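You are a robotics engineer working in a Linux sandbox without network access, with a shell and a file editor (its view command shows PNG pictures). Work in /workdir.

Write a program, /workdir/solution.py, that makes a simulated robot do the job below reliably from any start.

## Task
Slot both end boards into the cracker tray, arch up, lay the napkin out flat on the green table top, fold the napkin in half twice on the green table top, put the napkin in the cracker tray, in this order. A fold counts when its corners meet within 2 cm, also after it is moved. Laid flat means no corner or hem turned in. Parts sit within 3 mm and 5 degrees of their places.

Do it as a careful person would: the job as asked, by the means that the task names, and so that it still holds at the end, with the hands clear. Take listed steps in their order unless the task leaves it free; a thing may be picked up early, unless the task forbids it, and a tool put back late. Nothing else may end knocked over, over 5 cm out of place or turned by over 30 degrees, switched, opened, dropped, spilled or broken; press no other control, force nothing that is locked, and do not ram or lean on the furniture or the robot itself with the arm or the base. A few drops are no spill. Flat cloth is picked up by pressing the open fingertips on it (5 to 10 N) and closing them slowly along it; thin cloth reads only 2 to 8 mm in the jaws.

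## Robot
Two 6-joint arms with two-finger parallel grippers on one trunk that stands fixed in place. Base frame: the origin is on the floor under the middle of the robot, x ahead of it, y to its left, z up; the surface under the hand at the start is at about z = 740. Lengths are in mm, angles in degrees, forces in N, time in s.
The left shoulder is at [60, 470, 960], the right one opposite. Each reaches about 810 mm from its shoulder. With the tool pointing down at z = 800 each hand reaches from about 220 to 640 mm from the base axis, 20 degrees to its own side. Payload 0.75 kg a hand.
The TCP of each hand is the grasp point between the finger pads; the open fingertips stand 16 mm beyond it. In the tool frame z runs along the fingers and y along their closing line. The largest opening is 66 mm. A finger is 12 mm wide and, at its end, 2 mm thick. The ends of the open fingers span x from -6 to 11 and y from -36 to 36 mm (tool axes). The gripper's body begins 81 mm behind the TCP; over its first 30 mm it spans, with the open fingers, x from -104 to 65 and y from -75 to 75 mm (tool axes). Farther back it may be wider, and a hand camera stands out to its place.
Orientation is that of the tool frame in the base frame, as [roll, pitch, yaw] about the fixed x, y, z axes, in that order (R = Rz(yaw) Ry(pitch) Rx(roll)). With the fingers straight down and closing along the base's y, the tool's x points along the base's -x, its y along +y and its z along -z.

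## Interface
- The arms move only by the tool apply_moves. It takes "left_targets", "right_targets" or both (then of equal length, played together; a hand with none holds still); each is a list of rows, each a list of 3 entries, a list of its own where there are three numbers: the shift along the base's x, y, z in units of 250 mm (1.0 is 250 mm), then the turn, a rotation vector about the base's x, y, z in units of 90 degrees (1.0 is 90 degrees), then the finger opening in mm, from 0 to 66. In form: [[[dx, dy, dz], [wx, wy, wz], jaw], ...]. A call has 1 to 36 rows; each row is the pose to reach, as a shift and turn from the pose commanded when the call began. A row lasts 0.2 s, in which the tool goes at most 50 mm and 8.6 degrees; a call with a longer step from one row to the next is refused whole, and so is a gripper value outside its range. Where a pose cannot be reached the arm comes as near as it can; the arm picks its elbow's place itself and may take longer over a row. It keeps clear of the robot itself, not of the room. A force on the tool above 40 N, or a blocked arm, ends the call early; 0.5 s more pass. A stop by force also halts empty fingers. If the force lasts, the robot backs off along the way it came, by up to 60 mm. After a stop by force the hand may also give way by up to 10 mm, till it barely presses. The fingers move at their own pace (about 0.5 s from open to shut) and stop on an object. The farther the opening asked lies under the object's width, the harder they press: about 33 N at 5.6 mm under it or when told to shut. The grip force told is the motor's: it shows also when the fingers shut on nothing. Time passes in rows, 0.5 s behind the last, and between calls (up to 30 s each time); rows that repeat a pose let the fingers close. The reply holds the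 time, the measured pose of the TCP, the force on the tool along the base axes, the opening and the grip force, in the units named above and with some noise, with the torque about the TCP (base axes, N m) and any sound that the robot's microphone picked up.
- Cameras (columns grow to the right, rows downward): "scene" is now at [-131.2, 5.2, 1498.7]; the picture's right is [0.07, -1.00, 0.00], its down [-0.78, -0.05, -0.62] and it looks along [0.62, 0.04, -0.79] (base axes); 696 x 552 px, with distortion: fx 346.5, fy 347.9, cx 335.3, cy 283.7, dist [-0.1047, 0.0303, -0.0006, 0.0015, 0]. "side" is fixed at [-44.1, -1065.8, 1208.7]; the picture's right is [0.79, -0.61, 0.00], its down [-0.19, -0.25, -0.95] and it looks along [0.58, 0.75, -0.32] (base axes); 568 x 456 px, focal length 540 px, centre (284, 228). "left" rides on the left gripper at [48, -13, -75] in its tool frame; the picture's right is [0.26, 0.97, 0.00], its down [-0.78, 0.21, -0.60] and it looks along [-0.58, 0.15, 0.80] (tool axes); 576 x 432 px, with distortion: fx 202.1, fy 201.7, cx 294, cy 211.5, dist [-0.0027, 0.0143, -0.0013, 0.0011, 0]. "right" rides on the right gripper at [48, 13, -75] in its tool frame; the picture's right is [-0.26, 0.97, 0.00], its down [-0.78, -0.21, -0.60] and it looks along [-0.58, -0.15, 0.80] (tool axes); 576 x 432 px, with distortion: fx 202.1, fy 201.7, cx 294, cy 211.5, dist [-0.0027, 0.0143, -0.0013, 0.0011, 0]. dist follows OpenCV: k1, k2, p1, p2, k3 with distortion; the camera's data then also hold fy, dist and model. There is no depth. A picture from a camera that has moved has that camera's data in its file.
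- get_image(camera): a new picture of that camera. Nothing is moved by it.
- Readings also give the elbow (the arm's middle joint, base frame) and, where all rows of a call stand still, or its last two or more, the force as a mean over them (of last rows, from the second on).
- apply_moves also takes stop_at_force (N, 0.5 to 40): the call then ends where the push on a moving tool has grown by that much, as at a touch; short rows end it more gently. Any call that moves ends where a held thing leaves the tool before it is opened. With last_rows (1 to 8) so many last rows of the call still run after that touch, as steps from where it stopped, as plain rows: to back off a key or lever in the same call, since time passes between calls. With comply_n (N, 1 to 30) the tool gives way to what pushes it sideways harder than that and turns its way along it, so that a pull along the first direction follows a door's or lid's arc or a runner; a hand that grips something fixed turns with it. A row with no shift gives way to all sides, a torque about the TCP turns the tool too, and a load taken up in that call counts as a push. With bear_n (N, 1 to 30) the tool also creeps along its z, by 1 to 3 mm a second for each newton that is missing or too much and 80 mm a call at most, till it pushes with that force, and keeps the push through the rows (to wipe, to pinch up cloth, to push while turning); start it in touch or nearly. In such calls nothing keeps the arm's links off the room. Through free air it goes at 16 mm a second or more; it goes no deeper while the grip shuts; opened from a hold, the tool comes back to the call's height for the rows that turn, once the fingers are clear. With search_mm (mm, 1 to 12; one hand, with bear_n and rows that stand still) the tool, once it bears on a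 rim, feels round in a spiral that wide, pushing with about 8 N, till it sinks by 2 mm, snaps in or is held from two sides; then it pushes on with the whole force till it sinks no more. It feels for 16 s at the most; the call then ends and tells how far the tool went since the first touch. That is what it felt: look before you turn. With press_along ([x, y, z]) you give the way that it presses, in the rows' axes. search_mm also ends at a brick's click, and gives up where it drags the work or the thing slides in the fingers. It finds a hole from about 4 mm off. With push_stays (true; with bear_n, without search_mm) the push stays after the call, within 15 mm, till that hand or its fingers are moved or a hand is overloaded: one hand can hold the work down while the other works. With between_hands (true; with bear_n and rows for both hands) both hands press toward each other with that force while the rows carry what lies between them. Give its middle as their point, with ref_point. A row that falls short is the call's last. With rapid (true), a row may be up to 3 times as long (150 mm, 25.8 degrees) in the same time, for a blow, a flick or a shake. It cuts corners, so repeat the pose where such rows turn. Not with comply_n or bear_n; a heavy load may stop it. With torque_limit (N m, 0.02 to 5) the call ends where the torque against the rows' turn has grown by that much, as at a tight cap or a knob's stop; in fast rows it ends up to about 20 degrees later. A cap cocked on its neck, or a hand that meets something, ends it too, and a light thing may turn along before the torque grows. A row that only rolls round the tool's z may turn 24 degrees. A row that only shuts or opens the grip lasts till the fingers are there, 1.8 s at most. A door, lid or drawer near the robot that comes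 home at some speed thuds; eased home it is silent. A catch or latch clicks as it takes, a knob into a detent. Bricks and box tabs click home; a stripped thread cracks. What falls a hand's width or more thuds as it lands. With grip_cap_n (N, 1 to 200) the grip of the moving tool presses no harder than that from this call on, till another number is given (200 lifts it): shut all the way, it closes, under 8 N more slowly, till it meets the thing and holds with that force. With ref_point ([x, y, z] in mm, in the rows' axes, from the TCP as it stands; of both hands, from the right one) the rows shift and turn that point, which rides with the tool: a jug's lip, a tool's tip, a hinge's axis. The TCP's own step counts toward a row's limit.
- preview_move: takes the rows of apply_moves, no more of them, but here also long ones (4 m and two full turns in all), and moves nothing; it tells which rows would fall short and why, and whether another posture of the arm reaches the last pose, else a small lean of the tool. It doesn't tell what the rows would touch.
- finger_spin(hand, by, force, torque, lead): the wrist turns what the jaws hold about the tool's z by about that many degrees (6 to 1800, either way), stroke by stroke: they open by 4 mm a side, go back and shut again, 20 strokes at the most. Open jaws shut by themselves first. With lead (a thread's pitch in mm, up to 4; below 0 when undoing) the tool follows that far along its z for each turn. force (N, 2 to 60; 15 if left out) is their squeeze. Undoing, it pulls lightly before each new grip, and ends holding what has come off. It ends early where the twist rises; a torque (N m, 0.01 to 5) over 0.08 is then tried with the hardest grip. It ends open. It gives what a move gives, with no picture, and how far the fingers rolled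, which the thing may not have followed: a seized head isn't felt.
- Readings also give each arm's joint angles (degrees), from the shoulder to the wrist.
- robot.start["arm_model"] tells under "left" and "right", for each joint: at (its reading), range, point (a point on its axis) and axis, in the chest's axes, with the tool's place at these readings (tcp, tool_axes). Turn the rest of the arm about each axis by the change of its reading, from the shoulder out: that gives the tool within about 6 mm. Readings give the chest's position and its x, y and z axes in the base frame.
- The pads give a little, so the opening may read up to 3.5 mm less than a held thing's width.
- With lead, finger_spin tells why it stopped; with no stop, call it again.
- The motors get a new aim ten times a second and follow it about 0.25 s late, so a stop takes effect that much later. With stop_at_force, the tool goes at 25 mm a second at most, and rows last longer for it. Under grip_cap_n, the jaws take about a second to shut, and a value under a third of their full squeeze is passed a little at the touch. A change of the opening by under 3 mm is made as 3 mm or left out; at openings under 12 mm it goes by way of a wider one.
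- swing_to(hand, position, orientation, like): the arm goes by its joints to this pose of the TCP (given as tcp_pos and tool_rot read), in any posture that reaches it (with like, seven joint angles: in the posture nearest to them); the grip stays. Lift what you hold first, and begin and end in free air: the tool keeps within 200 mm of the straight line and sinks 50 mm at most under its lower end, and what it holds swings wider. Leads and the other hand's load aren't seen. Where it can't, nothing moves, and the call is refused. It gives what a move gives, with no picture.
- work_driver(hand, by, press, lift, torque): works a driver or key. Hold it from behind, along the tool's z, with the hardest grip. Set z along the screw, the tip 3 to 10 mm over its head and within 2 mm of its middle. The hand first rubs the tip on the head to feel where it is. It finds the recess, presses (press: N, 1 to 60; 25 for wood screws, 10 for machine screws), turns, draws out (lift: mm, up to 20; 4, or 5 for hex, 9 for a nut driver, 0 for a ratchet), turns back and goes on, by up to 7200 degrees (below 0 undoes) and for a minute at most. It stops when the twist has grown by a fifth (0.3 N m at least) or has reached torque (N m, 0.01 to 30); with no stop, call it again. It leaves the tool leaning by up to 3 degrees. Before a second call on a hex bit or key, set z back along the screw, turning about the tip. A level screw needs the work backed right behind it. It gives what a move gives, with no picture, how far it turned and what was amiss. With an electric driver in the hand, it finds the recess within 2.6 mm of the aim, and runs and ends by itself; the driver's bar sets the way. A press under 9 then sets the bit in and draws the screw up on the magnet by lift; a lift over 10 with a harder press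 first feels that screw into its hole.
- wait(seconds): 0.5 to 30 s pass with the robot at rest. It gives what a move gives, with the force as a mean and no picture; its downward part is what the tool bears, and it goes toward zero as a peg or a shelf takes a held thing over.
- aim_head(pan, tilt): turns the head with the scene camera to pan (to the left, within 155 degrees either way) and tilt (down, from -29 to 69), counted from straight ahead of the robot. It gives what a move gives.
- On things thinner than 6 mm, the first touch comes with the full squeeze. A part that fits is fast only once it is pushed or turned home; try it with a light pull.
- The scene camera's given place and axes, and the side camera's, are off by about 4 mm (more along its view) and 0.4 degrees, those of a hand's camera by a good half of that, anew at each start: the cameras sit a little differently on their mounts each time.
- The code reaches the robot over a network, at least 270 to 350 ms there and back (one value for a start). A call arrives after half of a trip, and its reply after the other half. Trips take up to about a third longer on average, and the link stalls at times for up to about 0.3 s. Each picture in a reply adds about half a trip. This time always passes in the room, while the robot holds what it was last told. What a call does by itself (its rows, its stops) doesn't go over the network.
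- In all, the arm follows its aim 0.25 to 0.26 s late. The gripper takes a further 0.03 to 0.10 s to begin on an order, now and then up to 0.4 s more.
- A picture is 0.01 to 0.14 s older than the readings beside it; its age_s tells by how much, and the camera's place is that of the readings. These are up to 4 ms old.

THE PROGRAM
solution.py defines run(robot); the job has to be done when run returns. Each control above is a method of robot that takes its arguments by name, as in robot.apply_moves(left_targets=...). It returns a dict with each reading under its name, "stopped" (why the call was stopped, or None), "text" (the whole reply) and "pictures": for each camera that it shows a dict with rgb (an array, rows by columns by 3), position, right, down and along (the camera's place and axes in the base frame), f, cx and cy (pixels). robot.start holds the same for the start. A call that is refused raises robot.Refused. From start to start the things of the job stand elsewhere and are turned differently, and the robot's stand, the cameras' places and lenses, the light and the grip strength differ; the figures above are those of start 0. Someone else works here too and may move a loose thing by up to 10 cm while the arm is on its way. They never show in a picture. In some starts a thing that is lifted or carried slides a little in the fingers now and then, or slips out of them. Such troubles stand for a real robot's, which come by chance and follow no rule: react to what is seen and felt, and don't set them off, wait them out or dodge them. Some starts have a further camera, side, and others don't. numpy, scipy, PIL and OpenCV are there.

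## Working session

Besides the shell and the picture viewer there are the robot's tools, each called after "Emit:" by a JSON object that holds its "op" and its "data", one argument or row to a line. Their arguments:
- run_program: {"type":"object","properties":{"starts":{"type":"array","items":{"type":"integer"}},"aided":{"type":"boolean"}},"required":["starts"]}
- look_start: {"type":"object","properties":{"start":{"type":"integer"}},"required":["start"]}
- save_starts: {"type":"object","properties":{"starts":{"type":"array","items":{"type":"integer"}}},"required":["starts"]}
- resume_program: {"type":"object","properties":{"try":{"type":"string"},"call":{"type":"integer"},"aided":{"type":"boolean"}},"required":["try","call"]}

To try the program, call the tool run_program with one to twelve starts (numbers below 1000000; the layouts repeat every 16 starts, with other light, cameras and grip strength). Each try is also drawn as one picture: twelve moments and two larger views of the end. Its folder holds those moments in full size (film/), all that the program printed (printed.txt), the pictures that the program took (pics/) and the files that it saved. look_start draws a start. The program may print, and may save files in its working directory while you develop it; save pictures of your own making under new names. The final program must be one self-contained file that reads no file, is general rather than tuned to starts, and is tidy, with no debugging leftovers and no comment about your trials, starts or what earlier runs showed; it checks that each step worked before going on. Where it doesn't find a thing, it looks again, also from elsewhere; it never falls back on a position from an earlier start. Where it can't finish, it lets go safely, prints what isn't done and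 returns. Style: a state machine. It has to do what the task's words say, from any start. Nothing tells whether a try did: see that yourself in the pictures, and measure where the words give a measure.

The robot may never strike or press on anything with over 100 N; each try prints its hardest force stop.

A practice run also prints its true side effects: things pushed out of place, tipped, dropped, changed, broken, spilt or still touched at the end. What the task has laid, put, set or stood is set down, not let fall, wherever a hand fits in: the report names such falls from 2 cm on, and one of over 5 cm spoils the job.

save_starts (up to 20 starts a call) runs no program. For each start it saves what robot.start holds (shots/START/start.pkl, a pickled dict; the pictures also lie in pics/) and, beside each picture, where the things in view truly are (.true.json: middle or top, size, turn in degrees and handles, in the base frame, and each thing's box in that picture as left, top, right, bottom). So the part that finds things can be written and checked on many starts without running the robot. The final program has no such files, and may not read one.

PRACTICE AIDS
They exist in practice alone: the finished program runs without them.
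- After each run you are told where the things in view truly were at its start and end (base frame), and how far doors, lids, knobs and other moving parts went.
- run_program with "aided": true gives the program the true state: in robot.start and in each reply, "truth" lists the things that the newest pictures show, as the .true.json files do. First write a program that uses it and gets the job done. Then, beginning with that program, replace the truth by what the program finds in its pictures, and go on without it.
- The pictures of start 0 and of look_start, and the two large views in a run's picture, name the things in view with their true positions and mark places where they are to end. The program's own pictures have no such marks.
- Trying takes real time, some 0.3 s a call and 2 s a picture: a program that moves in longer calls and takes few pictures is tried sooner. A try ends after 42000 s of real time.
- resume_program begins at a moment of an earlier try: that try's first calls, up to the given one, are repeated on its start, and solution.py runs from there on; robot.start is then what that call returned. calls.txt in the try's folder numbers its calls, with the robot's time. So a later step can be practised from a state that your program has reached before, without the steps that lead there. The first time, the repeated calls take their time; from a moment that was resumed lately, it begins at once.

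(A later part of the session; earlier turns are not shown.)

```bash
cd /workdir; cat dev/lab.py dev/trace.py dev/harness.py; cat dev/e33.py
```

```text
def ticket(name):
    k=0
    while True:
        try: os.mkdir('/tmp/tick_%s_%d'%(name,k)); return k
        except FileExistsError: k+=1
def truec(): return np.array(R.thing('napkin')[0]['own_corners'],float) if R.thing('napkin') else np.array([[460,271,741],[553,-64,741],[555,-66,746],[466,269,741.]])
def hems():
    C=truec(); return [round(math.dist(C[k][:2],C[(k+1)%4][:2])) for k in range(4)]
def trial(J,arm,point,along,gap,force,closing,dip=0,lift=55,back=True):
    H=J.hands; T=min(J.table.stances(arm,point,along),key=lambda o:o[0])[1]
    h0=hems(); H.approach({arm:T},gap)
    H.bear({arm:[(arm.pose,gap)]*3},force)
    s=np.sign(T[:3,1]@heading(along))
    L=H.righted(arm,-1.3*tilt_of(arm.pose)-dip*s)
    rows=[(L,gap)]*3+[(L,g) for g in (np.linspace(gap,0,closing+1)[1:])]
    H.bear({arm:rows},force); g1=arm.gap; h1=hems(); H.feel_floor([arm])
    P=arm.pose
    J.rig.move({arm:[shifted(P,UP*lift)]},speed=80,hold=1); g2=arm.gap
    line='gap %d F %d rows %d dip %d: hems %s -> %s -> %s gap %.1f/%.1f'%(gap,force,closing,dip,h0,h1,hems(),g1,g2)
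    note('TRIAL',line,naps()); print(line)
    if back:
        J.rig.move({arm:[shifted(P,UP*3)]},speed=80)
        H.bear({arm:[(arm.pose,0.0)]*2+[(arm.pose,gap)]},max(force,5)); H.rise([arm]); note('undone',naps())
def six(): return np.round([math.dist(truec()[a],truec()[b]) for a,b in ((0,1),(2,3),(0,3),(1,2),(0,2),(1,3))]).astype(int).tolist()
def take2(H,poses,gap,force,closing):
    H.approach(poses,gap)
    H.bear({arm:[(arm.pose,gap)]*3 for arm in poses},force)
    H.bear({arm:[(L,gap)]*3+[(L,g) for g in np.linspace(gap,0,closing+1)[1:]] for arm in poses for L in [H.righted(arm,-1.3*tilt_of(arm.pose))]},force)
    H.feel_floor(poses); out='pinch %s %s'%(six()[:4],[a.gap for a in poses])
    H.follow({arm: [shifted(arm.pose, UP * 30 + (arm.tip - tip_of(T)) * [1, 1, 0])] for arm, T in poses.items()}, speed=80)
    return out
def take3(H,poses,force=4,gap=66,mid=22,rise=0):
    H.approach(poses,gap)
    H.bear({arm:[(arm.pose,gap)]*3 for arm in poses},force)
    H.bear({arm:[(L,gap)]*3+[(L,mid)] for arm in poses for L in [H.righted(arm,-1.3*tilt_of(arm.pose))]},force)
    H.feel_floor(poses); out='mid %s'%(six()[:4],)
    if rise:
        H.rig.move({a:shifted(a.pose,UP*rise) for a in poses},speed=50,hold=1); H.rig.grip(poses,0)
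    else: H.bear({arm:[(arm.pose,0.0)] for arm in poses},force)
    out+=' shut %s %s'%(six()[:4],[a.gap for a in poses])
    for k in range(2):
        jam=[a for a in poses if a.gap>9]
        if not jam: break
        H.rig.move({a:shifted(a.pose,UP*3) for a in jam},jaw=18,speed=50,hold=1); H.rig.grip(jam,0)
        out+=' again %s %s'%(six()[:4],[a.gap for a in poses])
    H.follow({arm: [shifted(arm.pose, UP * 30 + (arm.tip - tip_of(T)) * [1, 1, 0])] for arm, T in poses.items()}, speed=80)
    return out
def hang_stow(J,inward):
    table,arm,tray=J.table,J.right,J.tray[0].frame.world; T=arm.pose; start=tip_of(T); plans=[]; L=205; high=TABLE_Z+LOW_THINGS+L+25
    for diagonal in yaw_of(tray) + np.array([45, 135, 225, 315]):
        lay = Lay(tray[:3, 3] + heading(diagonal) * 100, diagonal - 90, 1, 235)
        course = [place + UP * TRAY_FLOOR for place in lay.places(lay.descent(L,(14,18))+[(0,8)])]
        over = np.array([course[0][0], course[0][1], high]); top = np.array([start[0], start[1], high]) + inward * 70
        swing = wrap(diagonal + 180 - bearing(inward))
        for swing in (swing, swing - 360 * np.sign(swing))[:1 + (abs(swing) > 120)]:
            marks = [(start + UP * 30, 0), (top, 0)] + [(top + part * (over - top), part) for part in (0.33, 0.67, 1)]
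            paths = table.carry({arm: T}, [{arm: (place + UP * arm.floor, tool_yaw(T) + part * swing)} for place, part in marks + [(place, 1) for place in course]], 20)
            if paths: plans.append((abs(swing) / 120 + 8 * (1 + paths[arm][-1][2, 2]), lay, paths))
    _,lay,paths=min(plans,key=lambda p:p[0]); H=J.hands
    H.follow(paths,0,2,speed=110,hold=2); print('hang',six(),naps()[:62],arm.gap); J.rig.look()
    H.follow(paths,2,-4,speed=120,hold=3); J.rig.look(); H.follow(paths,-4,None,speed=100); H.release(paths,10*lay.travel)
    J.park(*J.arms); J.rig.look(); print('tray',six(),naps()[:85])
def wedge_pose(arm,point,inward,lean,gap):
    """lower (outer) fingertip at point, fingers leaning toward inward"""
    b=bearing(inward); c=[touch_pose(np.array([point[0],point[1],TABLE_Z]),b+s,lean,b,gap) for s in (90,-90)]
    return max(c,key=lambda T:arm.slack(T)-max(abs(arm.joints(T)[5])-100,0)/5 if arm.slack(T)>0 else -99)
def rel(): 
    C=truec(); return [(C[3]-C[0]).round().astype(int).tolist(),(C[2]-C[1]).round().astype(int).tolist(),C[0].astype(int).tolist()]
def bite2(H,poses,sweeps,gap=42,force=8,dip=4):
    first={a:shifted(T,-sweeps.get(a,np.zeros(3))*gap/2) for a,T in poses.items()}
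    gaps={a:gap if a in sweeps else PINCH_GAP for a in poses}
    H.approach(first,gaps); H.bear({a:[(a.pose,gaps[a])]*3 for a in poses},force)
    rows={}
    for a in poses:
        s=sweeps.get(a,np.zeros(3)); want=dip*np.sign(a.pose[:3,1]@s)
        L=H.righted(a,(1.0 if a in sweeps else 1.3)*(want-tilt_of(a.pose)))
        rows[a]=[(L,gaps[a])]*3+[(shifted(L,s*gap/4),gaps[a]),(shifted(L,s*gap/2),0),(shifted(L,s*gap/2),0)]
    H.bear(rows,force); H.feel_floor(poses); out='shut %s %s'%(six()[:4],[a.gap for a in poses])
    for a in sweeps: H.rig.look(a)
    H.follow({arm: [shifted(arm.pose, UP * 30 + (arm.tip - tip_of(T)) * [1, 1, 0]*0)] for arm, T in poses.items()}, speed=80)
    return out
def fold2(J,gap=42,out=8,**k):
    H=J.hands; c=J.cloth.corners; m=(c+np.roll(c,-1,axis=0))/2
    E=sorted(min((m[[0,2]],m[[1,3]]),key=lambda e:np.linalg.norm(e[0]-e[1])),key=lambda e:e@J.open_sides[0]); inward=unit(E[0]-E[1])
    def grasp(table,arms,ends,insets,skews=0):
        found=[]
        for hem,cr in (arms,arms[::-1]):
            o={hem:[(c+(math.degrees(math.acos(-T[2,2]))/12)**2,T) for c,T in table.stances(hem,E[1]+inward*(gap-out),bearing(inward)) if table.bears(hem,shifted(T,-inward*gap/2),gap)>0],
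               cr:table.stances(cr,E[0]-inward*CREASE_INSET,bearing(inward)+90)}
            found.append(best_together({a:o[a] for a in arms},24))
        return min((f for f in found if f),key=lambda f:f[0],default=None)
    globals()['fold_grasp']=grasp
    poses,lay,paths=plan_fold(J.table,J.arms,c,J.open_sides[0]); note(posenote(poses))
    hem=min(poses,key=lambda a:np.linalg.norm(tip_of(poses[a])-E[1]))
    print(posenote(poses),bite2(H,poses,{hem:inward},gap,**k))
    H.follow(paths, 0, -4, speed=130, hold=3); print('air',naps()[:62],[a.gap for a in poses]); J.rig.look()
    H.follow(paths, -4, None, speed=110); H.release(paths,14*lay.travel)
    J.open_sides = [rot_z(lay.line - Pair(poses).line) @ side for side in J.open_sides] + [-lay.travel]
    J.view_napkin(); print('end',six(),naps()[:80]); keepjob(J)
def take4(H,poses,gaps,force=4,mid=24,tip=25,always=False):
    H.approach(poses,gaps)
    H.bear({a:[(a.pose,gaps[a])]*3 for a in poses},force)
    H.bear({a:[(L,gaps[a])]*3+[(L,mid)] for a in poses for L in [H.righted(a,-1.3*tilt_of(a.pose))]},force)
    H.feel_floor(poses); out='mid %s'%(six()[:4],); level={a:a.pose for a in poses}
    if not always:
        H.bear({a:[(a.pose,0.0)] for a in poses},force); out+=' shut %s %s'%(six()[:4],[a.gap for a in poses])
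    for k in range(2):
        jam=[a for a in poses if a.gap>9]
        if not jam: break
        T={a:max((shifted(tipped(level[a],s*tip*(1+.4*k)),UP*4) for s in (1,-1)),key=a.slack) for a in jam}
        H.rig.move(T,jaw=17,speed=50,hold=1); H.rig.grip(jam,0)
        out+=' tipped %s %s'%(six()[:4],[a.gap for a in poses]); H.rig.look(jam[0])
    H.follow({a:[shifted(level[a],UP*30+(tip_of(level[a])-tip_of(T))*[1,1,0])] for a,T in poses.items()},speed=80)
    return out+' up %s'%[a.gap for a in poses]
def fold2b(J,gaps,**k):
    H=J.hands; poses,lay,paths=plan_fold(J.table,J.arms,J.cloth.corners,J.open_sides[0])
    print(gaps,k,take4(H,poses,dict(zip(J.arms,gaps)),**k))
    H.follow(paths, 0, -4, speed=130, hold=3); print('air',naps()[:62],[a.gap for a in poses]); J.rig.look()
    H.follow(paths, -4, None, speed=110); print('laid',six()); H.release(paths,14*lay.travel)
    J.open_sides = [rot_z(lay.line - Pair(poses).line) @ side for side in J.open_sides] + [-lay.travel]
    J.view_napkin(); print('end',six(),naps()[:80]); keepjob(J)
def safe(f,*a,**k):
    try: f(*a,**k)
    except Exception as e: note('HOOK FAILED',repr(e))
def wrapm(owner,name,after=None,before=None):
    f=getattr(owner,name) if not isinstance(owner,dict) else owner[name]
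    def g(*a,**k):
        if before: safe(before,*a,**k)
        try: r=f(*a,**k)
        except Setback as e:
            note('SETBACK in',name,e); raise
        if after: safe(after,r,*a,**k)
        return r
    if isinstance(owner,dict): owner[name]=g
    else: setattr(owner,name,g)
def tb():
    return [(t['name'][:5],t['centre'],t['yaw'],t['tilt']) for n in ('cracker tray','end board') for t in R.thing(n)]
def keepjob(J):
    d=dict(head=J.rig.head_error,arms={a.name:(a.offsets,a.mount,a.side,a.jaw) for a in (J.left,J.right)},floor=(J.left.floor,J.right.floor),
      tray=None if J.tray is None else J.tray[0].frame.world,extra=None if J.tray is None else J.tray[0].frame.world,grip=J.joiner.grip,
      vars={k:v for k,v in vars(J).items() if k not in('rig','arms','left','right','joiner','hands','tray','table','cloth','plan')})
    try: pickle.dump(d,open('state_%d.pkl'%(len(R.log)-1),'wb'))
    except Exception as e: note('keep failed',e)
    R.save()
def restorejob(J,path):
    d=pickle.load(open(path,'rb')); restore(J.rig,path); vars(J).update(d.get('vars',{}))
    J.tray=tray_bodies(d['extra'],J.seated); J.joiner.grip=d.get('grip'); J.left.floor,J.right.floor=d.get('floor',(0,0))
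def trace_states():
    for n in STATES:
        wrapm(Job,n,before=lambda J,n=n:(note('=====',n),keepjob(J)))
STATES=[n for n in ('orient','fetch_board','seat_board','spread','drag','hang','set_down','smooth','fold','check_fold','stow','inspect','finish') if hasattr(Job,n)]
def watch_after(r,J,shots,free,others=()):
    held=[b for b in free if b.frame.parent is shots[0].hand]
    D=inverse(J.drift)@J.arm.pose
    note('watch',(r*100).round().tolist(),'drift',D[:3,3]-J.arm.pose[:3,3],turn_vector(J.drift[:3,:3].T))
    note('   fit',[(b.frame.world[:3,3].round(1).tolist(),round(yaw_of(b.frame.world),1)) for b in free],[b.frame.play.change for b in held],'true',tb())
wrapm(Joiner,'measure',watch_after)
wrapm(Joiner,'go',lambda r,J,path,**k:note('go err',(inverse(J.drift)@J.arm.pose)[:3,3]-path[-1][:3,3],turn_vector((inverse(J.drift)@J.arm.pose)[:3,:3]@path[-1][:3,:3].T),'F',J.arm.force,'gap',J.arm.gap))
wrapm(Joiner,'take',lambda r,J,*a:note('took gap',J.arm.gap,'F',J.arm.force,J.grip[:3,3],tb()))
wrapm(Joiner,'pull',lambda r,J,*a:note('pulled',tb()))
wrapm(Joiner,'lift',lambda r,J,*a:note('lifted',J.arm.gap,tb()))
wrapm(Joiner,'seat',lambda r,J,*a:note('seated',tb()))
wrapm(globals(),'plan_pull',lambda r,*a:note('plan pull',r[0][1,3],yaw_of(r[0])))
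wrapm(globals(),'calibrate',lambda r,rig,sc,views,t:note('calib',len(views),r[:3,3],yaw_of(r),rig.left.offsets,rig.right.offsets,tb()))
trace_states()
def nap():
    n=R.thing('napkin')
    return (n[0]['own_corners'],'top',n[0]['top_z'],'open',n[0]['lies_open']) if n else ('unseen',)
def naps():
    n=R.thing('napkin')
    if not n: return 'unseen'
    C=np.array(n[0]['own_corners']); D=spatial.distance.pdist(C)
    return ' '.join('(%d,%d,%d)'%(c[0],c[1],c[2]-740) for c in C)+' top %d open %.2f d %s'%(n[0]['top_z']-740,n[0]['lies_open'],np.sort(D).round().astype(int))
def st(arms): return ' '.join('%s tip %s F %s gap %.1f fl %.1f'%(a.name[0],a.tip.round(),a.force.round(),a.gap,a.floor) for a in arms)
def view_after(r,J):
    c=J.cloth; note('VIEW',naps()); note('   cloth',c.corners[:,:2].round().astype(int).tolist(),'len',c.lengths.round(),'blunt',c.blunt.round(),'rag',c.ragged.round(),'area %.2f skew %.0f flaws %.1f'%(c.share,c.skew,c.flaws(J.table.near)))
wrapm(Job,'view_napkin',view_after)
wrapm(Hands,'pinch',lambda r,H,poses,*a:note('pinch',st(poses),naps()))
wrapm(Hands,'follow',lambda r,H,paths,*a,**k:note('follow',st(paths),naps()))
wrapm(Hands,'release',lambda r,H,arms,*a,**k:note('released',naps()))
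wrapm(Hands,'draw',lambda r,H,paths,*a,**k:note('drawn',naps()))
wrapm(Hands,'unpinch',lambda r,H,arms,*a,**k:note('unpinched',naps()))
wrapm(Hands,'stretch',lambda r,H,a,b:(note('stretched',st([a,b]),'span %.0f'%np.linalg.norm(a.tip-b.tip)),H.rig.look()))
def posenote(poses): return ' '.join('%s %s yaw %.0f lean %.0f%s'%(a.name[0],tip_of(T)[:2].round(),tool_yaw(T),math.degrees(math.acos(min(-T[2,2],1))),' askew'*bool(askew(T))) for a,T in poses.items())
wrapm(Hands,'take',before=lambda H,poses,*a,**k:note('take',posenote(poses)))
wrapm(Hands,'draw',before=lambda H,S:note('stroke',*['%s by %s'%(posenote({a:T}),d[:2].round()) for a,(T,d) in S.items()]))
def laynote(lay): return 'end %s line %d travel %s run %d'%(lay.end[:2],lay.line,lay.travel[:2],lay.run)
wrapm(globals(),'plan_opening',lambda r,t,p,h,way:note('lay',laynote(r[0]),'FLIP' if r[0].way!=way else '',posenote({a:P[-1] for a,P in r[1].items()})))
wrapm(globals(),'plan_fold',lambda r,*a:note('lay',laynote(r[2])))
wrapm(Cloth,'edges',lambda r,*a:note('edges',[(round(float(c),1),a[:2].astype(int).tolist(),b[:2].astype(int).tolist()) for c,a,b in r[:3]]))
wrapm(Job,'inspect',lambda r,J:note('END',naps(),tb()))


# ================= dev harness (not part of the final program)
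import pickle, time, traceback, os, sys
np.set_printoptions(precision=1, suppress=True, linewidth=200)
def _strip(r):
    r = dict(r)
    if r.get("pictures"): r["pictures"] = {k: {a: b for a, b in p.items() if a != "rgb"} for k, p in r["pictures"].items()}
    return r
class Recorder:
    def __init__(s, robot):
        s._r, s.start, s.Refused = robot, robot.start, robot.Refused
        s.log = [("start", {}, _strip(robot.start), 0)]; s.truth = robot.start.get("truth"); s.t0 = time.time(); s.time = robot.start.get("time", 0)
        s.out = open("dev.txt", "w")
    def __getattr__(s, name):
        def f(**k):
            t = time.time()
            try: r = getattr(s._r, name)(**k)
            except s.Refused as e:
                s.log.append((name, k, {"refused": str(e)}, time.time() - t)); s.note("REFUSED", name, str(e)[:300]); raise
            s.log.append((name, k, _strip(r), time.time() - t))
            if r.get("truth"): s.truth = r["truth"]
            s.time = r.get("time", s.time)
            if r.get("stopped"): s.note("  stopped:", str(r["stopped"])[:200])
            for l in r.get("text", "").split("\n"):
                if "reach" in l or "sound" in l or "heard" in l: s.note("  text:", l[:200])
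            return r
        return f
    def thing(s, name): return [t for t in s.truth or [] if t["name"] == name and "centre" in t]
    def note(s, *a):
        print("[%d t%.0f r%.0f]" % (len(s.log) - 1, s.time, time.time() - s.t0), *a, file=s.out); s.out.flush()
    def save(s): pickle.dump(s.log, open("log.pkl", "wb"))
R = None
def note(*a): R.note(*a)
def keep(rig, extra=None):
    pickle.dump(dict(head=rig.head_error, extra=extra, arms={a.name: (a.offsets, a.mount, a.side, a.jaw) for a in (rig.left, rig.right)}), open("state_%d.pkl" % (len(R.log) - 1), "wb"))
    R.note("kept state")
def restore(rig, path):
    d = pickle.load(open(path, "rb")); rig.head_error = d["head"]; rig.head_doubt=(1.0,0.12)
    for a in (rig.left, rig.right): a.offsets, a.mount, a.side, a.jaw = d["arms"][a.name]
    return d["extra"]
def run(robot):
    global R
    R = Recorder(robot)
    try: experiment(R)
    except Exception:
        R.note(traceback.format_exc()); print(traceback.format_exc()[-150:])
    finally:
        R.save(); print("calls", len(R.log) - 1, "sim %.0f real %.0f" % (R.time, time.time() - R.t0))
def taut(paths,poses,extra=0):
    a,b=paths; grow=(math.dist(a.tip[:2],b.tip[:2])-math.dist(tip_of(poses[a])[:2],tip_of(poses[b])[:2])+extra)/2
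    u=[unit((tip_of(A)-tip_of(B))*[1,1,0])*grow for A,B in zip(paths[a],paths[b])]
    return {a:[shifted(T,d) for T,d in zip(paths[a],u)],b:[shifted(T,-d) for T,d in zip(paths[b],u)]}
def zipfold(J):
    H=J.hands
    poses,ridges,lay,paths=plan_fold(J.table,J.arms,J.cloth.corners,J.open_sides[0]); (m,(T,shift)),=ridges.items()
    c=[x for x in J.arms if x is not m][0]
    H.approach({m:T},PINCH_GAP); H.pinch([m],PINCH_GAP,PINCH_FORCE); print('M',six()[:4],st([m]))
    poses[m]=tip_pose(tip_of(T)+UP*2,tool_yaw(T),44,bearing(shift)); poses[c]=touch_pose(np.array([474.,39,TABLE_Z]),tool_yaw(poses[c]),10,bearing(shift),PINCH_GAP)
    J.rig.move({m:[shifted(m.pose,UP*12),shifted(poses[m],UP*12)]},speed=60,hold=1); J.rig.look(m)
    H.approach({c:poses[c]},PINCH_GAP); H.pinch([c],PINCH_GAP,PINCH_FORCE); print('took',six()[:4],st(poses)); J.rig.look(m)
    pair=Pair({x:x.pose for x in J.arms},ease=-2); course=lay.fold_course(); top=np.array([pair.middle[0],pair.middle[1],course[0][2]])
    paths=J.table.carry(pair.poses,[pair.station(pair.middle+UP*30),pair.station(top),pair.station((top+course[0])/2+UP*15,lay.line)]+[pair.station(p,lay.line) for p in course]); a,b=paths
    print('span',round(math.dist(a.tip[:2],b.tip[:2])))
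    H.follow({a:[shifted(a.pose,UP*18)] for a in poses},speed=80); print('up',[a.tip.round() for a in poses],[a.gap for a in poses]); J.rig.look(m)
    H.follow(paths, 0, -4, speed=130, hold=3); print('air',naps()[:66],[a.gap for a in paths],round(math.dist(a.tip,b.tip))); J.rig.look(); J.rig.look(m)
    H.follow(paths, -4, None, speed=110); print('laid',six(),round(math.dist(a.tip,b.tip))); J.rig.look(m); J.edge=[a.tip,b.tip]; H.release(paths,14*lay.travel)
    J.open_sides = [rot_z(lay.line - Pair(poses).line) @ side for side in J.open_sides] + [-lay.travel]
    J.view_napkin(); print('end',six(),naps()[:80]); keepjob(J)
EDGE_GAP=36
def edge_stances(table,arm,point,inward,want=25):
    found=[]
    for lean,side in itertools.product(range(10,45,5),(90,-90)):
        T=touch_pose(np.array([point[0],point[1],TABLE_Z]),bearing(inward)+side,lean,bearing(inward),EDGE_GAP); slack=table.bears(arm,T,EDGE_GAP)
        if slack>0: found.append((((lean-want)/15)**2+effort(arm,T,slack),T))
    return sorted(found,key=lambda o:o[0])
def next_carry(table,arm,lay,side,roughly):
    if roughly: return scoop_strain(arm.name,lay.end+20*lay.travel,-lay.travel)
    g=edge_stances(table,arm,lay.end+20*lay.travel,-lay.travel); return g[0][0] if g else np.inf
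def stow_plan(J,point,travel,hang=HALF_HANG):
    table,arm,tray=J.table,J.right,J.tray[0].frame.world; plans=[]; high=TABLE_Z+LOW_THINGS+hang+45
    for cost,T in edge_stances(table,arm,point,-travel)[:3]:
        start=tip_of(T)
        for way in yaw_of(tray)+np.array([0,90,180,270]):
            lay=Lay(tray[:3,3]+heading(way)*74,way-90,1,172)
            course=[p+UP*TRAY_FLOOR for p in lay.places([(172,hang+14),(150,hang-8),(80,hang/2+2),(12,17),(0,8)])]
            over=np.array([course[0][0],course[0][1],high]); top=np.array([start[0],start[1],high])-travel*60
            swing=wrap(way-bearing(travel))
            marks=[(start+UP*30,0),(top,0)]+[(top+p*(over-top),p) for p in (.33,.67,1)]+[(p,1) for p in course]
            paths=table.carry({arm:T},[{arm:(p+UP*arm.floor,tool_yaw(T)+s*swing,DOWN)} for p,s in marks],10)
            if paths: plans.append((cost+abs(swing)/120+sum(4*(1+P[2,2]) for P in paths[arm]),T,lay,paths))
    return min(plans,key=lambda p:p[0])[1:]
def stow_edge(J,gap=EDGE_GAP,z=2):
    H=J.hands; arm=J.right; travel=-J.open_sides[1]
    T,lay,paths=stow_plan(J,np.mean(J.edge,axis=0)+travel*20,travel); print(posenote({arm:T}),laynote(lay))
    J.rig.travel({arm:shifted(T,UP*50)},jaw=gap,height=860); J.rig.look(arm); J.rig.move({arm:shifted(T,UP*(arm.floor+z))},speed=60,hold=1); J.rig.look(arm)
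    J.rig.grip([arm],0); print('grip',arm.gap,six())
    H.follow(paths,0,2,speed=110,hold=3); print('hang',six(),naps()[:66],arm.gap); J.rig.look(); J.rig.look(arm)
    H.follow(paths,2,-4,speed=120,hold=3); J.rig.look(); H.follow(paths,-4,None,speed=90); H.release(paths,10*lay.travel)
    J.park(*J.arms); J.rig.look(); print('tray',six(),naps()[:85])
def experiment(R):
    J=Job(R); restorejob(J,'/workdir/runs/040_start0/state_13.pkl'); J.view_napkin()
    zipfold(J)
    if max(six())<45 or not R.truth: stow_edge(J)
```

```bash
cd /workdir; for r in 035 036 037 038; do echo "== $r"; ls runs/${r}_start0 | tr '\n' ' '; echo; cat runs/${r}_start0/dev.txt | cut -c1-220 | head -40; done; cat dev/e24.py dev/e25.py dev/e26.py
```

```text
== 035
calls.txt dev.txt film film.png log.pkl pics printed.txt solution.py 
[1 t216 r4] VIEW (460,271,1) (553,-64,1) (555,-66,6) (466,269,1) top 14 open 0.50 d [  6   6 344 347 348 350]
[1 t216 r4]    cloth [[398, -102], [565, -62], [472, 276], [314, 224]] len [172. 350. 166. 336.] blunt [1. 6. 7. 1.] rag [ 1.  5. 10.  9.] area 0.50 skew 5 flaws 21.8
== 036
calls.txt dev.txt film film.png log.pkl pics printed.txt solution.py 
[1 t216 r3] VIEW (460,271,1) (553,-64,1) (555,-66,6) (466,269,1) top 14 open 0.50 d [  6   6 344 347 348 350]
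[1 t216 r3]    cloth [[398, -102], [565, -62], [472, 276], [314, 224]] len [172. 350. 166. 336.] blunt [1. 6. 7. 1.] rag [ 1.  5. 10.  9.] area 0.50 skew 5 flaws 21.8
== 037
calls.txt dev.txt film film.png log.pkl pics printed.txt solution.py state_15.pkl 
[1 t216 r3] VIEW (460,271,1) (553,-64,1) (555,-66,6) (466,269,1) top 14 open 0.50 d [  6   6 344 347 348 350]
[1 t216 r3]    cloth [[398, -102], [565, -62], [472, 276], [314, 224]] len [172. 350. 166. 336.] blunt [1. 6. 7. 1.] rag [ 1.  5. 10.  9.] area 0.50 skew 5 flaws 21.8
[1 t216 r6] lay end [380.  98.] line 15 travel [-0.3  1. ] run 250
[1 t216 r6] l [485.  98.] yaw 106 lean 0 r [381.  68.] yaw -164 lean 40
[8 t234 r109] follow l tip [485.  97. 761.] F [-1.  0. -3.] gap 1.5 fl 2.1 r tip [382.  64. 765.] F [ 3.  7. -3.] gap 1.9 fl 3.2 (432,256,1) (547,-58,1) (546,-57,6) (444,248,2) top 35 open 0.45 d [  5  14 322 323 333 334
[9 t240 r160] follow l tip [ 493. -128.  910.] F [-6.  7.  0.] gap 1.5 fl 2.1 r tip [ 400. -156.  909.] F [ 2.  3. -3.] gap 1.9 fl 3.2 (328,-94,1) (412,-144,1) (531,-135,57) (486,-109,11) top 191 open 0.16 d [ 69  82  98
[11 t245 r203] follow l tip [429. 110. 745.] F [ 6. -6. -3.] gap 1.5 fl 2.1 r tip [331.  86. 750.] F [-2. -7.  2.] gap 1.9 fl 3.2 (324,-95,1) (399,-101,5) (492,-3,1) (485,3,0) top 35 open 0.30 d [  9  75 135 135 188 192]
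[13 t248 r229] released (335,-91,1) (407,-91,1) (502,-7,1) (485,26,1) top 83 open 0.31 d [ 37  72 127 141 187 190]
[15 t255 r246] VIEW (335,-91,1) (408,-91,1) (501,-18,3) (487,20,1) top 37 open 0.33 d [ 41  73 118 136 181 188]
[15 t255 r246]    cloth [[296, -104], [516, -54], [459, 157], [278, 107]] len [225. 219. 188. 211.] blunt [31. 45. 12. 30.] rag [44. 41. 40. 21.] area 0.32 skew 20 flaws 22.5
== 038
calls.txt dev.txt film film.png log.pkl pics printed.txt solution.py state_17.pkl 
[1 t216 r3] VIEW (460,271,1) (553,-64,1) (555,-66,6) (466,269,1) top 14 open 0.50 d [  6   6 344 347 348 350]
[1 t216 r3]    cloth [[398, -102], [565, -62], [472, 276], [314, 224]] len [172. 350. 166. 336.] blunt [1. 6. 7. 1.] rag [ 1.  5. 10.  9.] area 0.50 skew 5 flaws 21.8
[1 t216 r7] lay end [400. 110.] line 13 travel [-0.2  1. ] run 250
[1 t216 r7] l [494.  94.] yaw 106 lean 5 r [381.  68.] yaw 16 lean 35
[9 t239 r111] follow l tip [496.  93. 765.] F [ 7. -5. -3.] gap 1.7 fl 2.9 r tip [380.  68. 764.] F [ 3.  7. -3.] gap 2.1 fl 4.2 (447,262,1) (537,-63,1) (538,-57,6) (465,247,1) top 38 open 0.47 d [  8  23 313 318 332 337
[10 t244 r153] follow l tip [ 504. -120.  905.] F [-8.  7.  2.] gap 1.7 fl 2.9 r tip [ 404. -145.  910.] F [ 4.  5. -2.] gap 2.1 fl 4.2 (417,-68,1) (397,-128,1) (514,-116,26) (482,-88,3) top 184 open 0.15 d [ 48  63  68 
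[12 t250 r202] follow l tip [453. 122. 746.] F [-8.  5.  2.] gap 1.7 fl 2.9 r tip [353.  98. 751.] F [ -4. -10.   4.] gap 2.1 fl 4.2 (408,-32,1) (395,-89,23) (457,14,1) (469,17,12) top 36 open 0.27 d [ 17  62  67  79 122
[14 t254 r222] released (408,-31,1) (395,-87,24) (457,17,1) (469,19,12) top 38 open 0.28 d [ 16  62  69  80 123 130]
[17 t264 r243] VIEW (408,-31,1) (395,-87,24) (457,17,1) (469,19,12) top 38 open 0.28 d [ 16  62  69  80 123 130]
[17 t264 r243]    cloth [[316, -80], [504, -94], [480, 154], [322, 120]] len [188. 250. 162. 200.] blunt [18. 83. 23. 18.] rag [48. 56. 30. 30.] area 0.27 skew 5 flaws 24.4
def experiment(R):
    J=Job(R); restorejob(J,'/workdir/runs/026_start0/state_75.pkl'); k=ticket('e24'); J.view_napkin()
    fold2b(J,(66,66),**[dict(),dict(always=True)][k%2])
def experiment(R):
    J=Job(R); restorejob(J,'/workdir/runs/026_start0/state_59.pkl'); J.view_napkin(); globals()['next_carry']=lambda *a:0
    J.fold(); J.check_fold(); print('fold1',six(),naps()[:62]); keepjob(J)
    H=J.hands
    wrapm(Hands,'raise_ridge',lambda r,H,a,T:(print('ridge',six(),naps()[62:]),J.rig.look(a)))
    wrapm(Hands,'scoop',lambda r,H,a,T:(print('scoop',six(),a.gap,a.tip.round()),J.rig.look(a)))
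    wrapm(Rig,'grip',before=lambda rig,arms,jaw:[rig.look(a) for a in arms if jaw==0])
    def lay_fold(H,paths,travel):
        H.follow(paths, 0, -4, speed=130, hold=3); print('air',naps()[:66],[a.gap for a in paths]); J.rig.look(); J.rig.look(J.right)
        H.follow(paths, -4, None, speed=110); print('laid',six()); J.rig.look(J.right); H.release(paths,14*travel)
    Hands.lay_fold=lay_fold
    J.fold(); J.check_fold(); print('end',six(),naps()[:80]); keepjob(J)
def experiment(R):
    J=Job(R); restorejob(J,'/workdir/runs/040_start0/state_13.pkl'); J.view_napkin(); globals()['next_carry']=lambda *a:0
    H=J.hands
    wrapm(Hands,'shift_upper',lambda r,H,a,T,s:(print('shifted',six(),naps()[:62]),J.rig.look(a)))
    wrapm(Hands,'pinch',lambda r,H,p,*a:J.rig.look(J.right),before=lambda H,p,*a:J.rig.look(J.right) if len(p)==2 else 0)
    def lay_fold(H,paths,travel):
        print('took',six()); J.rig.look(J.right)
        H.follow(paths, 0, -4, speed=130, hold=3); print('air',naps()[:66],[a.gap for a in paths]); J.rig.look(); J.rig.look(J.right)
        H.follow(paths, -4, None, speed=110); print('laid',six()); J.rig.look(J.right); H.release(paths,14*travel)
    Hands.lay_fold=lay_fold
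    J.fold(); J.check_fold(); print('end',six(),naps()[:80]); keepjob(J)
```

```bash
cd /workdir; cat dev/hc.py dev/mv.py dev/lg.py; for r in 041 043 047 048 049 050 052; do echo "== $r"; cat runs/${r}_start0/printed.txt | cut -c1-260; ls runs/${r}_start0/pics | grep png | tr '\n' ' '; echo; done
```

```text
# hand-camera crops of a run: hc.py run_dir hand [n per row]
import cv2,numpy as np,glob,sys
fs=sorted(glob.glob('/workdir/runs/%s/pics/*_%s.png'%(sys.argv[1],sys.argv[2])))[1:]
n=int(sys.argv[3]) if len(sys.argv)>3 else 4
ims=[cv2.resize(cv2.imread(f)[60:290,150:440],None,fx=1.45,fy=1.45,interpolation=cv2.INTER_CUBIC) for f in fs]
ims+=[ims[0]*0]*(-len(ims)%n)
cv2.imwrite('/workdir/v/a.png',np.vstack([np.hstack(ims[k:k+n]) for k in range(0,len(ims),n)])); print(len(fs))
# montage of the scene pictures taken while the napkin is handled: mv.py run starts [first call] [last call]
from v import *
def tiles(d,first=0,last=9999,W=int(os.environ.get("W",206))):
    L=load_log(d); txt=open(d+'/dev.txt').read().split('\n'); out=[]
    states=sorted((int(re.search(r'state_(\d+)',f)[1]),f) for f in glob.glob(d+'/state_*.pkl'))
    views=[int(l[1:l.index(' ')]) for l in txt if '] VIEW' in l]
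    for k,e in enumerate(L):
        if e[0]!='get_image' or e[1]['camera']!='scene' or not views or k<max(views[0],first) or k>last or (k not in views and os.environ.get('NOAIR')): continue
        st=[f for n,f in states if n<=k][-1]
        g,sh=shot_at(L,k,st); ch=Chart((170,690),(-260,400),660/W)
        if k in views:
            im=sh.sample(sh.rgb,ch.pixels(sh,741))[:,:,::-1].astype(np.uint8).copy(); P=lambda p:tuple(int(v) for v in ch.cells(p)[::-1].round())
            nxt=min([v for v in views if v>k]+[9999])
            for l in txt:
                m=re.match(r'\[(\d+) .*\] take (.*)',l)
                if m and k<=int(m[1])<nxt:
                    for h,x,y,yaw in re.findall(r'([lr]) \[\s*(-?\d+)\.\s+(-?\d+)\.\] yaw (-?\d+)',m[2]):
                        p=np.array([float(x),float(y),740]); v=heading(float(yaw)+90)*23; cv2.line(im,P(p-v),P(p+v),(255,0,0) if h=='l' else (255,0,255),2)
            n=[t for t in e[2].get('truth') or [] if t['name']=='napkin']
            im=im[::-1,::-1].copy(); H,Wd=im.shape[:2]
            for j,c in enumerate(n[0]['own_corners'] if n else []):
                a,b=P(sh.on_level(sh.pixels(np.array([c])),741)[0]); cv2.putText(im,str(j),(Wd-1-a-4,H-1-b+4),0,.4,(0,0,255) if c[2]<741.5 else (255,0,0),1,cv2.LINE_AA)
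            lab='%s@%d %.2f'%(d.split('start')[1],k,n[0]['lies_open'] if n else 0)
        else: im=cv2.resize(sh.rgb[70:400,130:520,::-1].astype(np.uint8),(ch.x.shape[1],ch.x.shape[0]),interpolation=cv2.INTER_AREA); lab='@%d'%k
        im=np.clip(im*(135/sh.table_rgb[1]),0,255).astype(np.uint8); cv2.putText(im,lab,(2,11),0,.42,(0,0,0),1,cv2.LINE_AA); out.append(im)
    return out
if __name__=='__main__':
    rows=[tiles('/workdir/runs/%s_start%s'%(sys.argv[1],s),*map(int,sys.argv[3:5])) for s in sys.argv[2].split(',')]
    n=min(max(map(len,rows)),int(os.environ.get("N",9))); ims=[]
    for r in rows: ims+=r+[r[0]*0]*(-len(r)%n)
    cv2.imwrite('/workdir/v/a.png',grid(ims,n))
# lg.py run first last [hand]: per call pose, force, gap, napkin corners
from v import *
L=pickle.load(open(glob.glob('/workdir/runs/%s*'%sys.argv[1])[0]+'/log.pkl','rb'))
st=(["/workdir/runs/040_start0/state_13.pkl"]+sorted(glob.glob(glob.glob("/workdir/runs/%s*"%sys.argv[1])[0]+"/state_*.pkl")))[-1]; d=pickle.load(open(st,'rb'))
for k in range(int(sys.argv[2]),min(int(sys.argv[3])+1,len(L))):
    n,a,r,_=L[k]
    if 'left_tcp_pos' not in r: print(k,n,a.get('camera'),r.get('refused','')[:150]); continue
    out='%d %s'%(k,{x:y for x,y in a.items() if x in('bear_n','stop_at_force')} or '')
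    for h in ('left','right'):
        if h+'_targets' in a:
            A=Arm(h,r); A.offsets=d['arms'][h][0]; out+=' %s[%d] j%d tip %s tilt %.1f F %s gap %.1f'%(h[0],len(a[h+'_targets']),a[h+'_targets'][-1][2],A.tip.round().astype(int),tilt_of(A.pose),A.force.round().astype(int),A.gap)
    t=[t for t in r.get('truth') or [] if t['name']=='napkin']
    print(out,' '.join('(%d,%d,%d)'%(c[0],c[1],c[2]-740) for c in t[0]['own_corners']) if t else '','top %d'%(t[0]['top_z']-740) if t else '',str(r['stopped'] or '')[:80])
== 041
shifted [305, 309, 2, 5, 310, 304] (318,194,2) (314,-111,3) (315,-116,1) (319,193,1) top 23 open 
took [302, 303, 2, 1, 303, 302]
air (286,-158,23) (304,-164,22) (310,-158,16) (297,-156,21) top 190 op [1.5, 1.7]
laid [28, 6, 26, 4, 32, 4]
end [29, 6, 27, 4, 33, 3] (285,-50,1) (305,-71,3) (307,-74,1) (304,-69,1) top 25 open 0.27 d [ 3  4  6 27 
calls 30 sim 270 real 521
099_scene.png 100_scene.png 107_right.png 113_right.png 117_right.png 121_right.png 123_right.png 125_scene.png 126_right.png 128_right.png 133_scene.png 
== 043
l [488.  38.] yaw 179 lean 15 r [340.  39.] yaw 179 lean 30
down [344, 344, 3, 2]
half [318, 322, 2, 6] [2.1, 39.7]
shut [281, 304, 13, 16] [2.1, 2.3]
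span 152
up [array([494.,  27., 764.]), array([342.,  44., 761.])] [2.1, 2.3]
air (293,205,30) (312,192,12) (423,133,1) (383,194,1) top 186 open 0.1 [2.1, 2.3] 145
laid [36, 70, 153, 91, 120, 117] 152
end [37, 68, 154, 92, 123, 117] (284,97,1) (316,116,1) (407,101,1) (421,168,1) top 27 open 0.33 d [ 37  68  92 1
calls 20 sim 252 real 307
098_scene.png 099_scene.png 106_right.png 108_right.png 111_right.png 113_scene.png 114_right.png 116_right.png 121_scene.png 
== 047
l [488.  38.] yaw 179 lean 20 r [333.  39.] yaw 179 lean 35 end [390. -34.] line 0 travel [-0. -1.] run 250
shifted [295, 300, 2, 8]
took [303, 312, 3, 9] l tip [495.  28. 744.] F [-2.  3. 14.] gap 8.4 fl 1.9 r tip [333.  43. 745.] F [ -6. -11.  13.] gap 0.0 fl 1.6
span 163
 "solution.py", line 1861, in follow
    raise Setback("the napkin slipped from the fingers")
<run_path>.Setback: the napkin slipped from the fingers

calls 18 sim 243 real 291
098_scene.png 099_scene.png 114_right.png 117_right.png 
== 048
l [490.  38.] yaw 179 lean 10 r [346.  39.] yaw -1 lean 25 end [390. -34.] line 0 travel [-0. -1.] run 250
took [304, 329, 6, 22] l tip [496.  29. 743.] F [-3.  4. 13.] gap 2.7 fl 1.5 r tip [351.  48. 747.] F [-2. -5. 13.] gap 2.3 fl 4.0
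span 147
up [array([495.,  30., 758.]), array([349.,  47., 757.])] [2.7, 2.1]
air (296,232,18) (308,200,11) (399,106,1) (408,176,1) top 182 open 0.1 [2.7, 2.1] 147
laid [44, 89, 97, 95, 118, 111] 146
end [47, 88, 99, 98, 122, 113] (302,117,1) (314,72,1) (412,65,0) (395,151,1) top 34 open 0.29 d [ 47  88  98  9
calls 19 sim 249 real 351
098_scene.png 099_scene.png 104_right.png 107_right.png 110_right.png 112_scene.png 113_right.png 115_right.png 120_scene.png 
== 049
M [300, 304, 2, 5] r tip [350.  46. 745.] F [-4. -7. 14.] gap 8.4 fl 3.4
took [302, 304, 3, 5] l tip [489.  39. 750.] F [-3.  2.  2.] gap 0.0 fl 5.5 r tip [342.  41. 754.] F [ 1.  3. -1.] gap 2.7 fl 3.4
span 147
 "solution.py", line 1861, in follow
    raise Setback("the napkin slipped from the fingers")
<run_path>.Setback: the napkin slipped from the fingers

calls 15 sim 238 real 275
098_scene.png 099_scene.png 107_right.png 114_right.png 
== 050
M [295, 306, 2, 12] r tip [351.  48. 745.] F [-1. -2. 13.] gap 8.0 fl 3.3
took [298, 312, 2, 15] l tip [498.  33. 742.] F [-10.  10.  11.] gap 0.0 fl 0.5 r tip [341.  42. 755.] F [ 0. -0.  2.] gap 2.1 fl 3.3
span 157
 "solution.py", line 1861, in follow
    raise Setback("the napkin slipped from the fingers")
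<run_path>.Setback: the napkin slipped from the fingers

calls 15 sim 238 real 265
098_scene.png 099_scene.png 107_right.png 114_right.png 
== 052
M [262, 332, 54, 29] r tip [352.  50. 745.] F [-1. -2. 14.] gap 2.1 fl 3.2
took [271, 339, 51, 35] l tip [484.  35. 742.] F [-6.  7. 11.] gap 0.0 fl 0.5 r tip [342.  44. 757.] F [-0. -2.  1.] gap 2.1 fl 3.2
span 142
 "solution.py", line 1861, in follow
    raise Setback("the napkin slipped from the fingers")
<run_path>.Setback: the napkin slipped from the fingers

calls 15 sim 238 real 237
098_scene.png 099_scene.png 107_right.png 114_right.png 
```

```bash
cd /workdir; python3 -c "
import cv2,numpy as np
fs=['043_start0/pics/106_right','043_start0/pics/108_right','043_start0/pics/111_right','052_start0/pics/107_right','049_start0/pics/107_right','050_start0/pics/107_right','041_start0/pics/123_right','041_start0/pics/126_right','041_start0/pics/128_right']
ims=[cv2.imread('runs/'+f+'.png') for f in fs]
cv2.imwrite('v/a.png',np.vstack([np.hstack(ims[k:k+3]) for k in range(0,9,3)]))"
```

```text
(no output)
```

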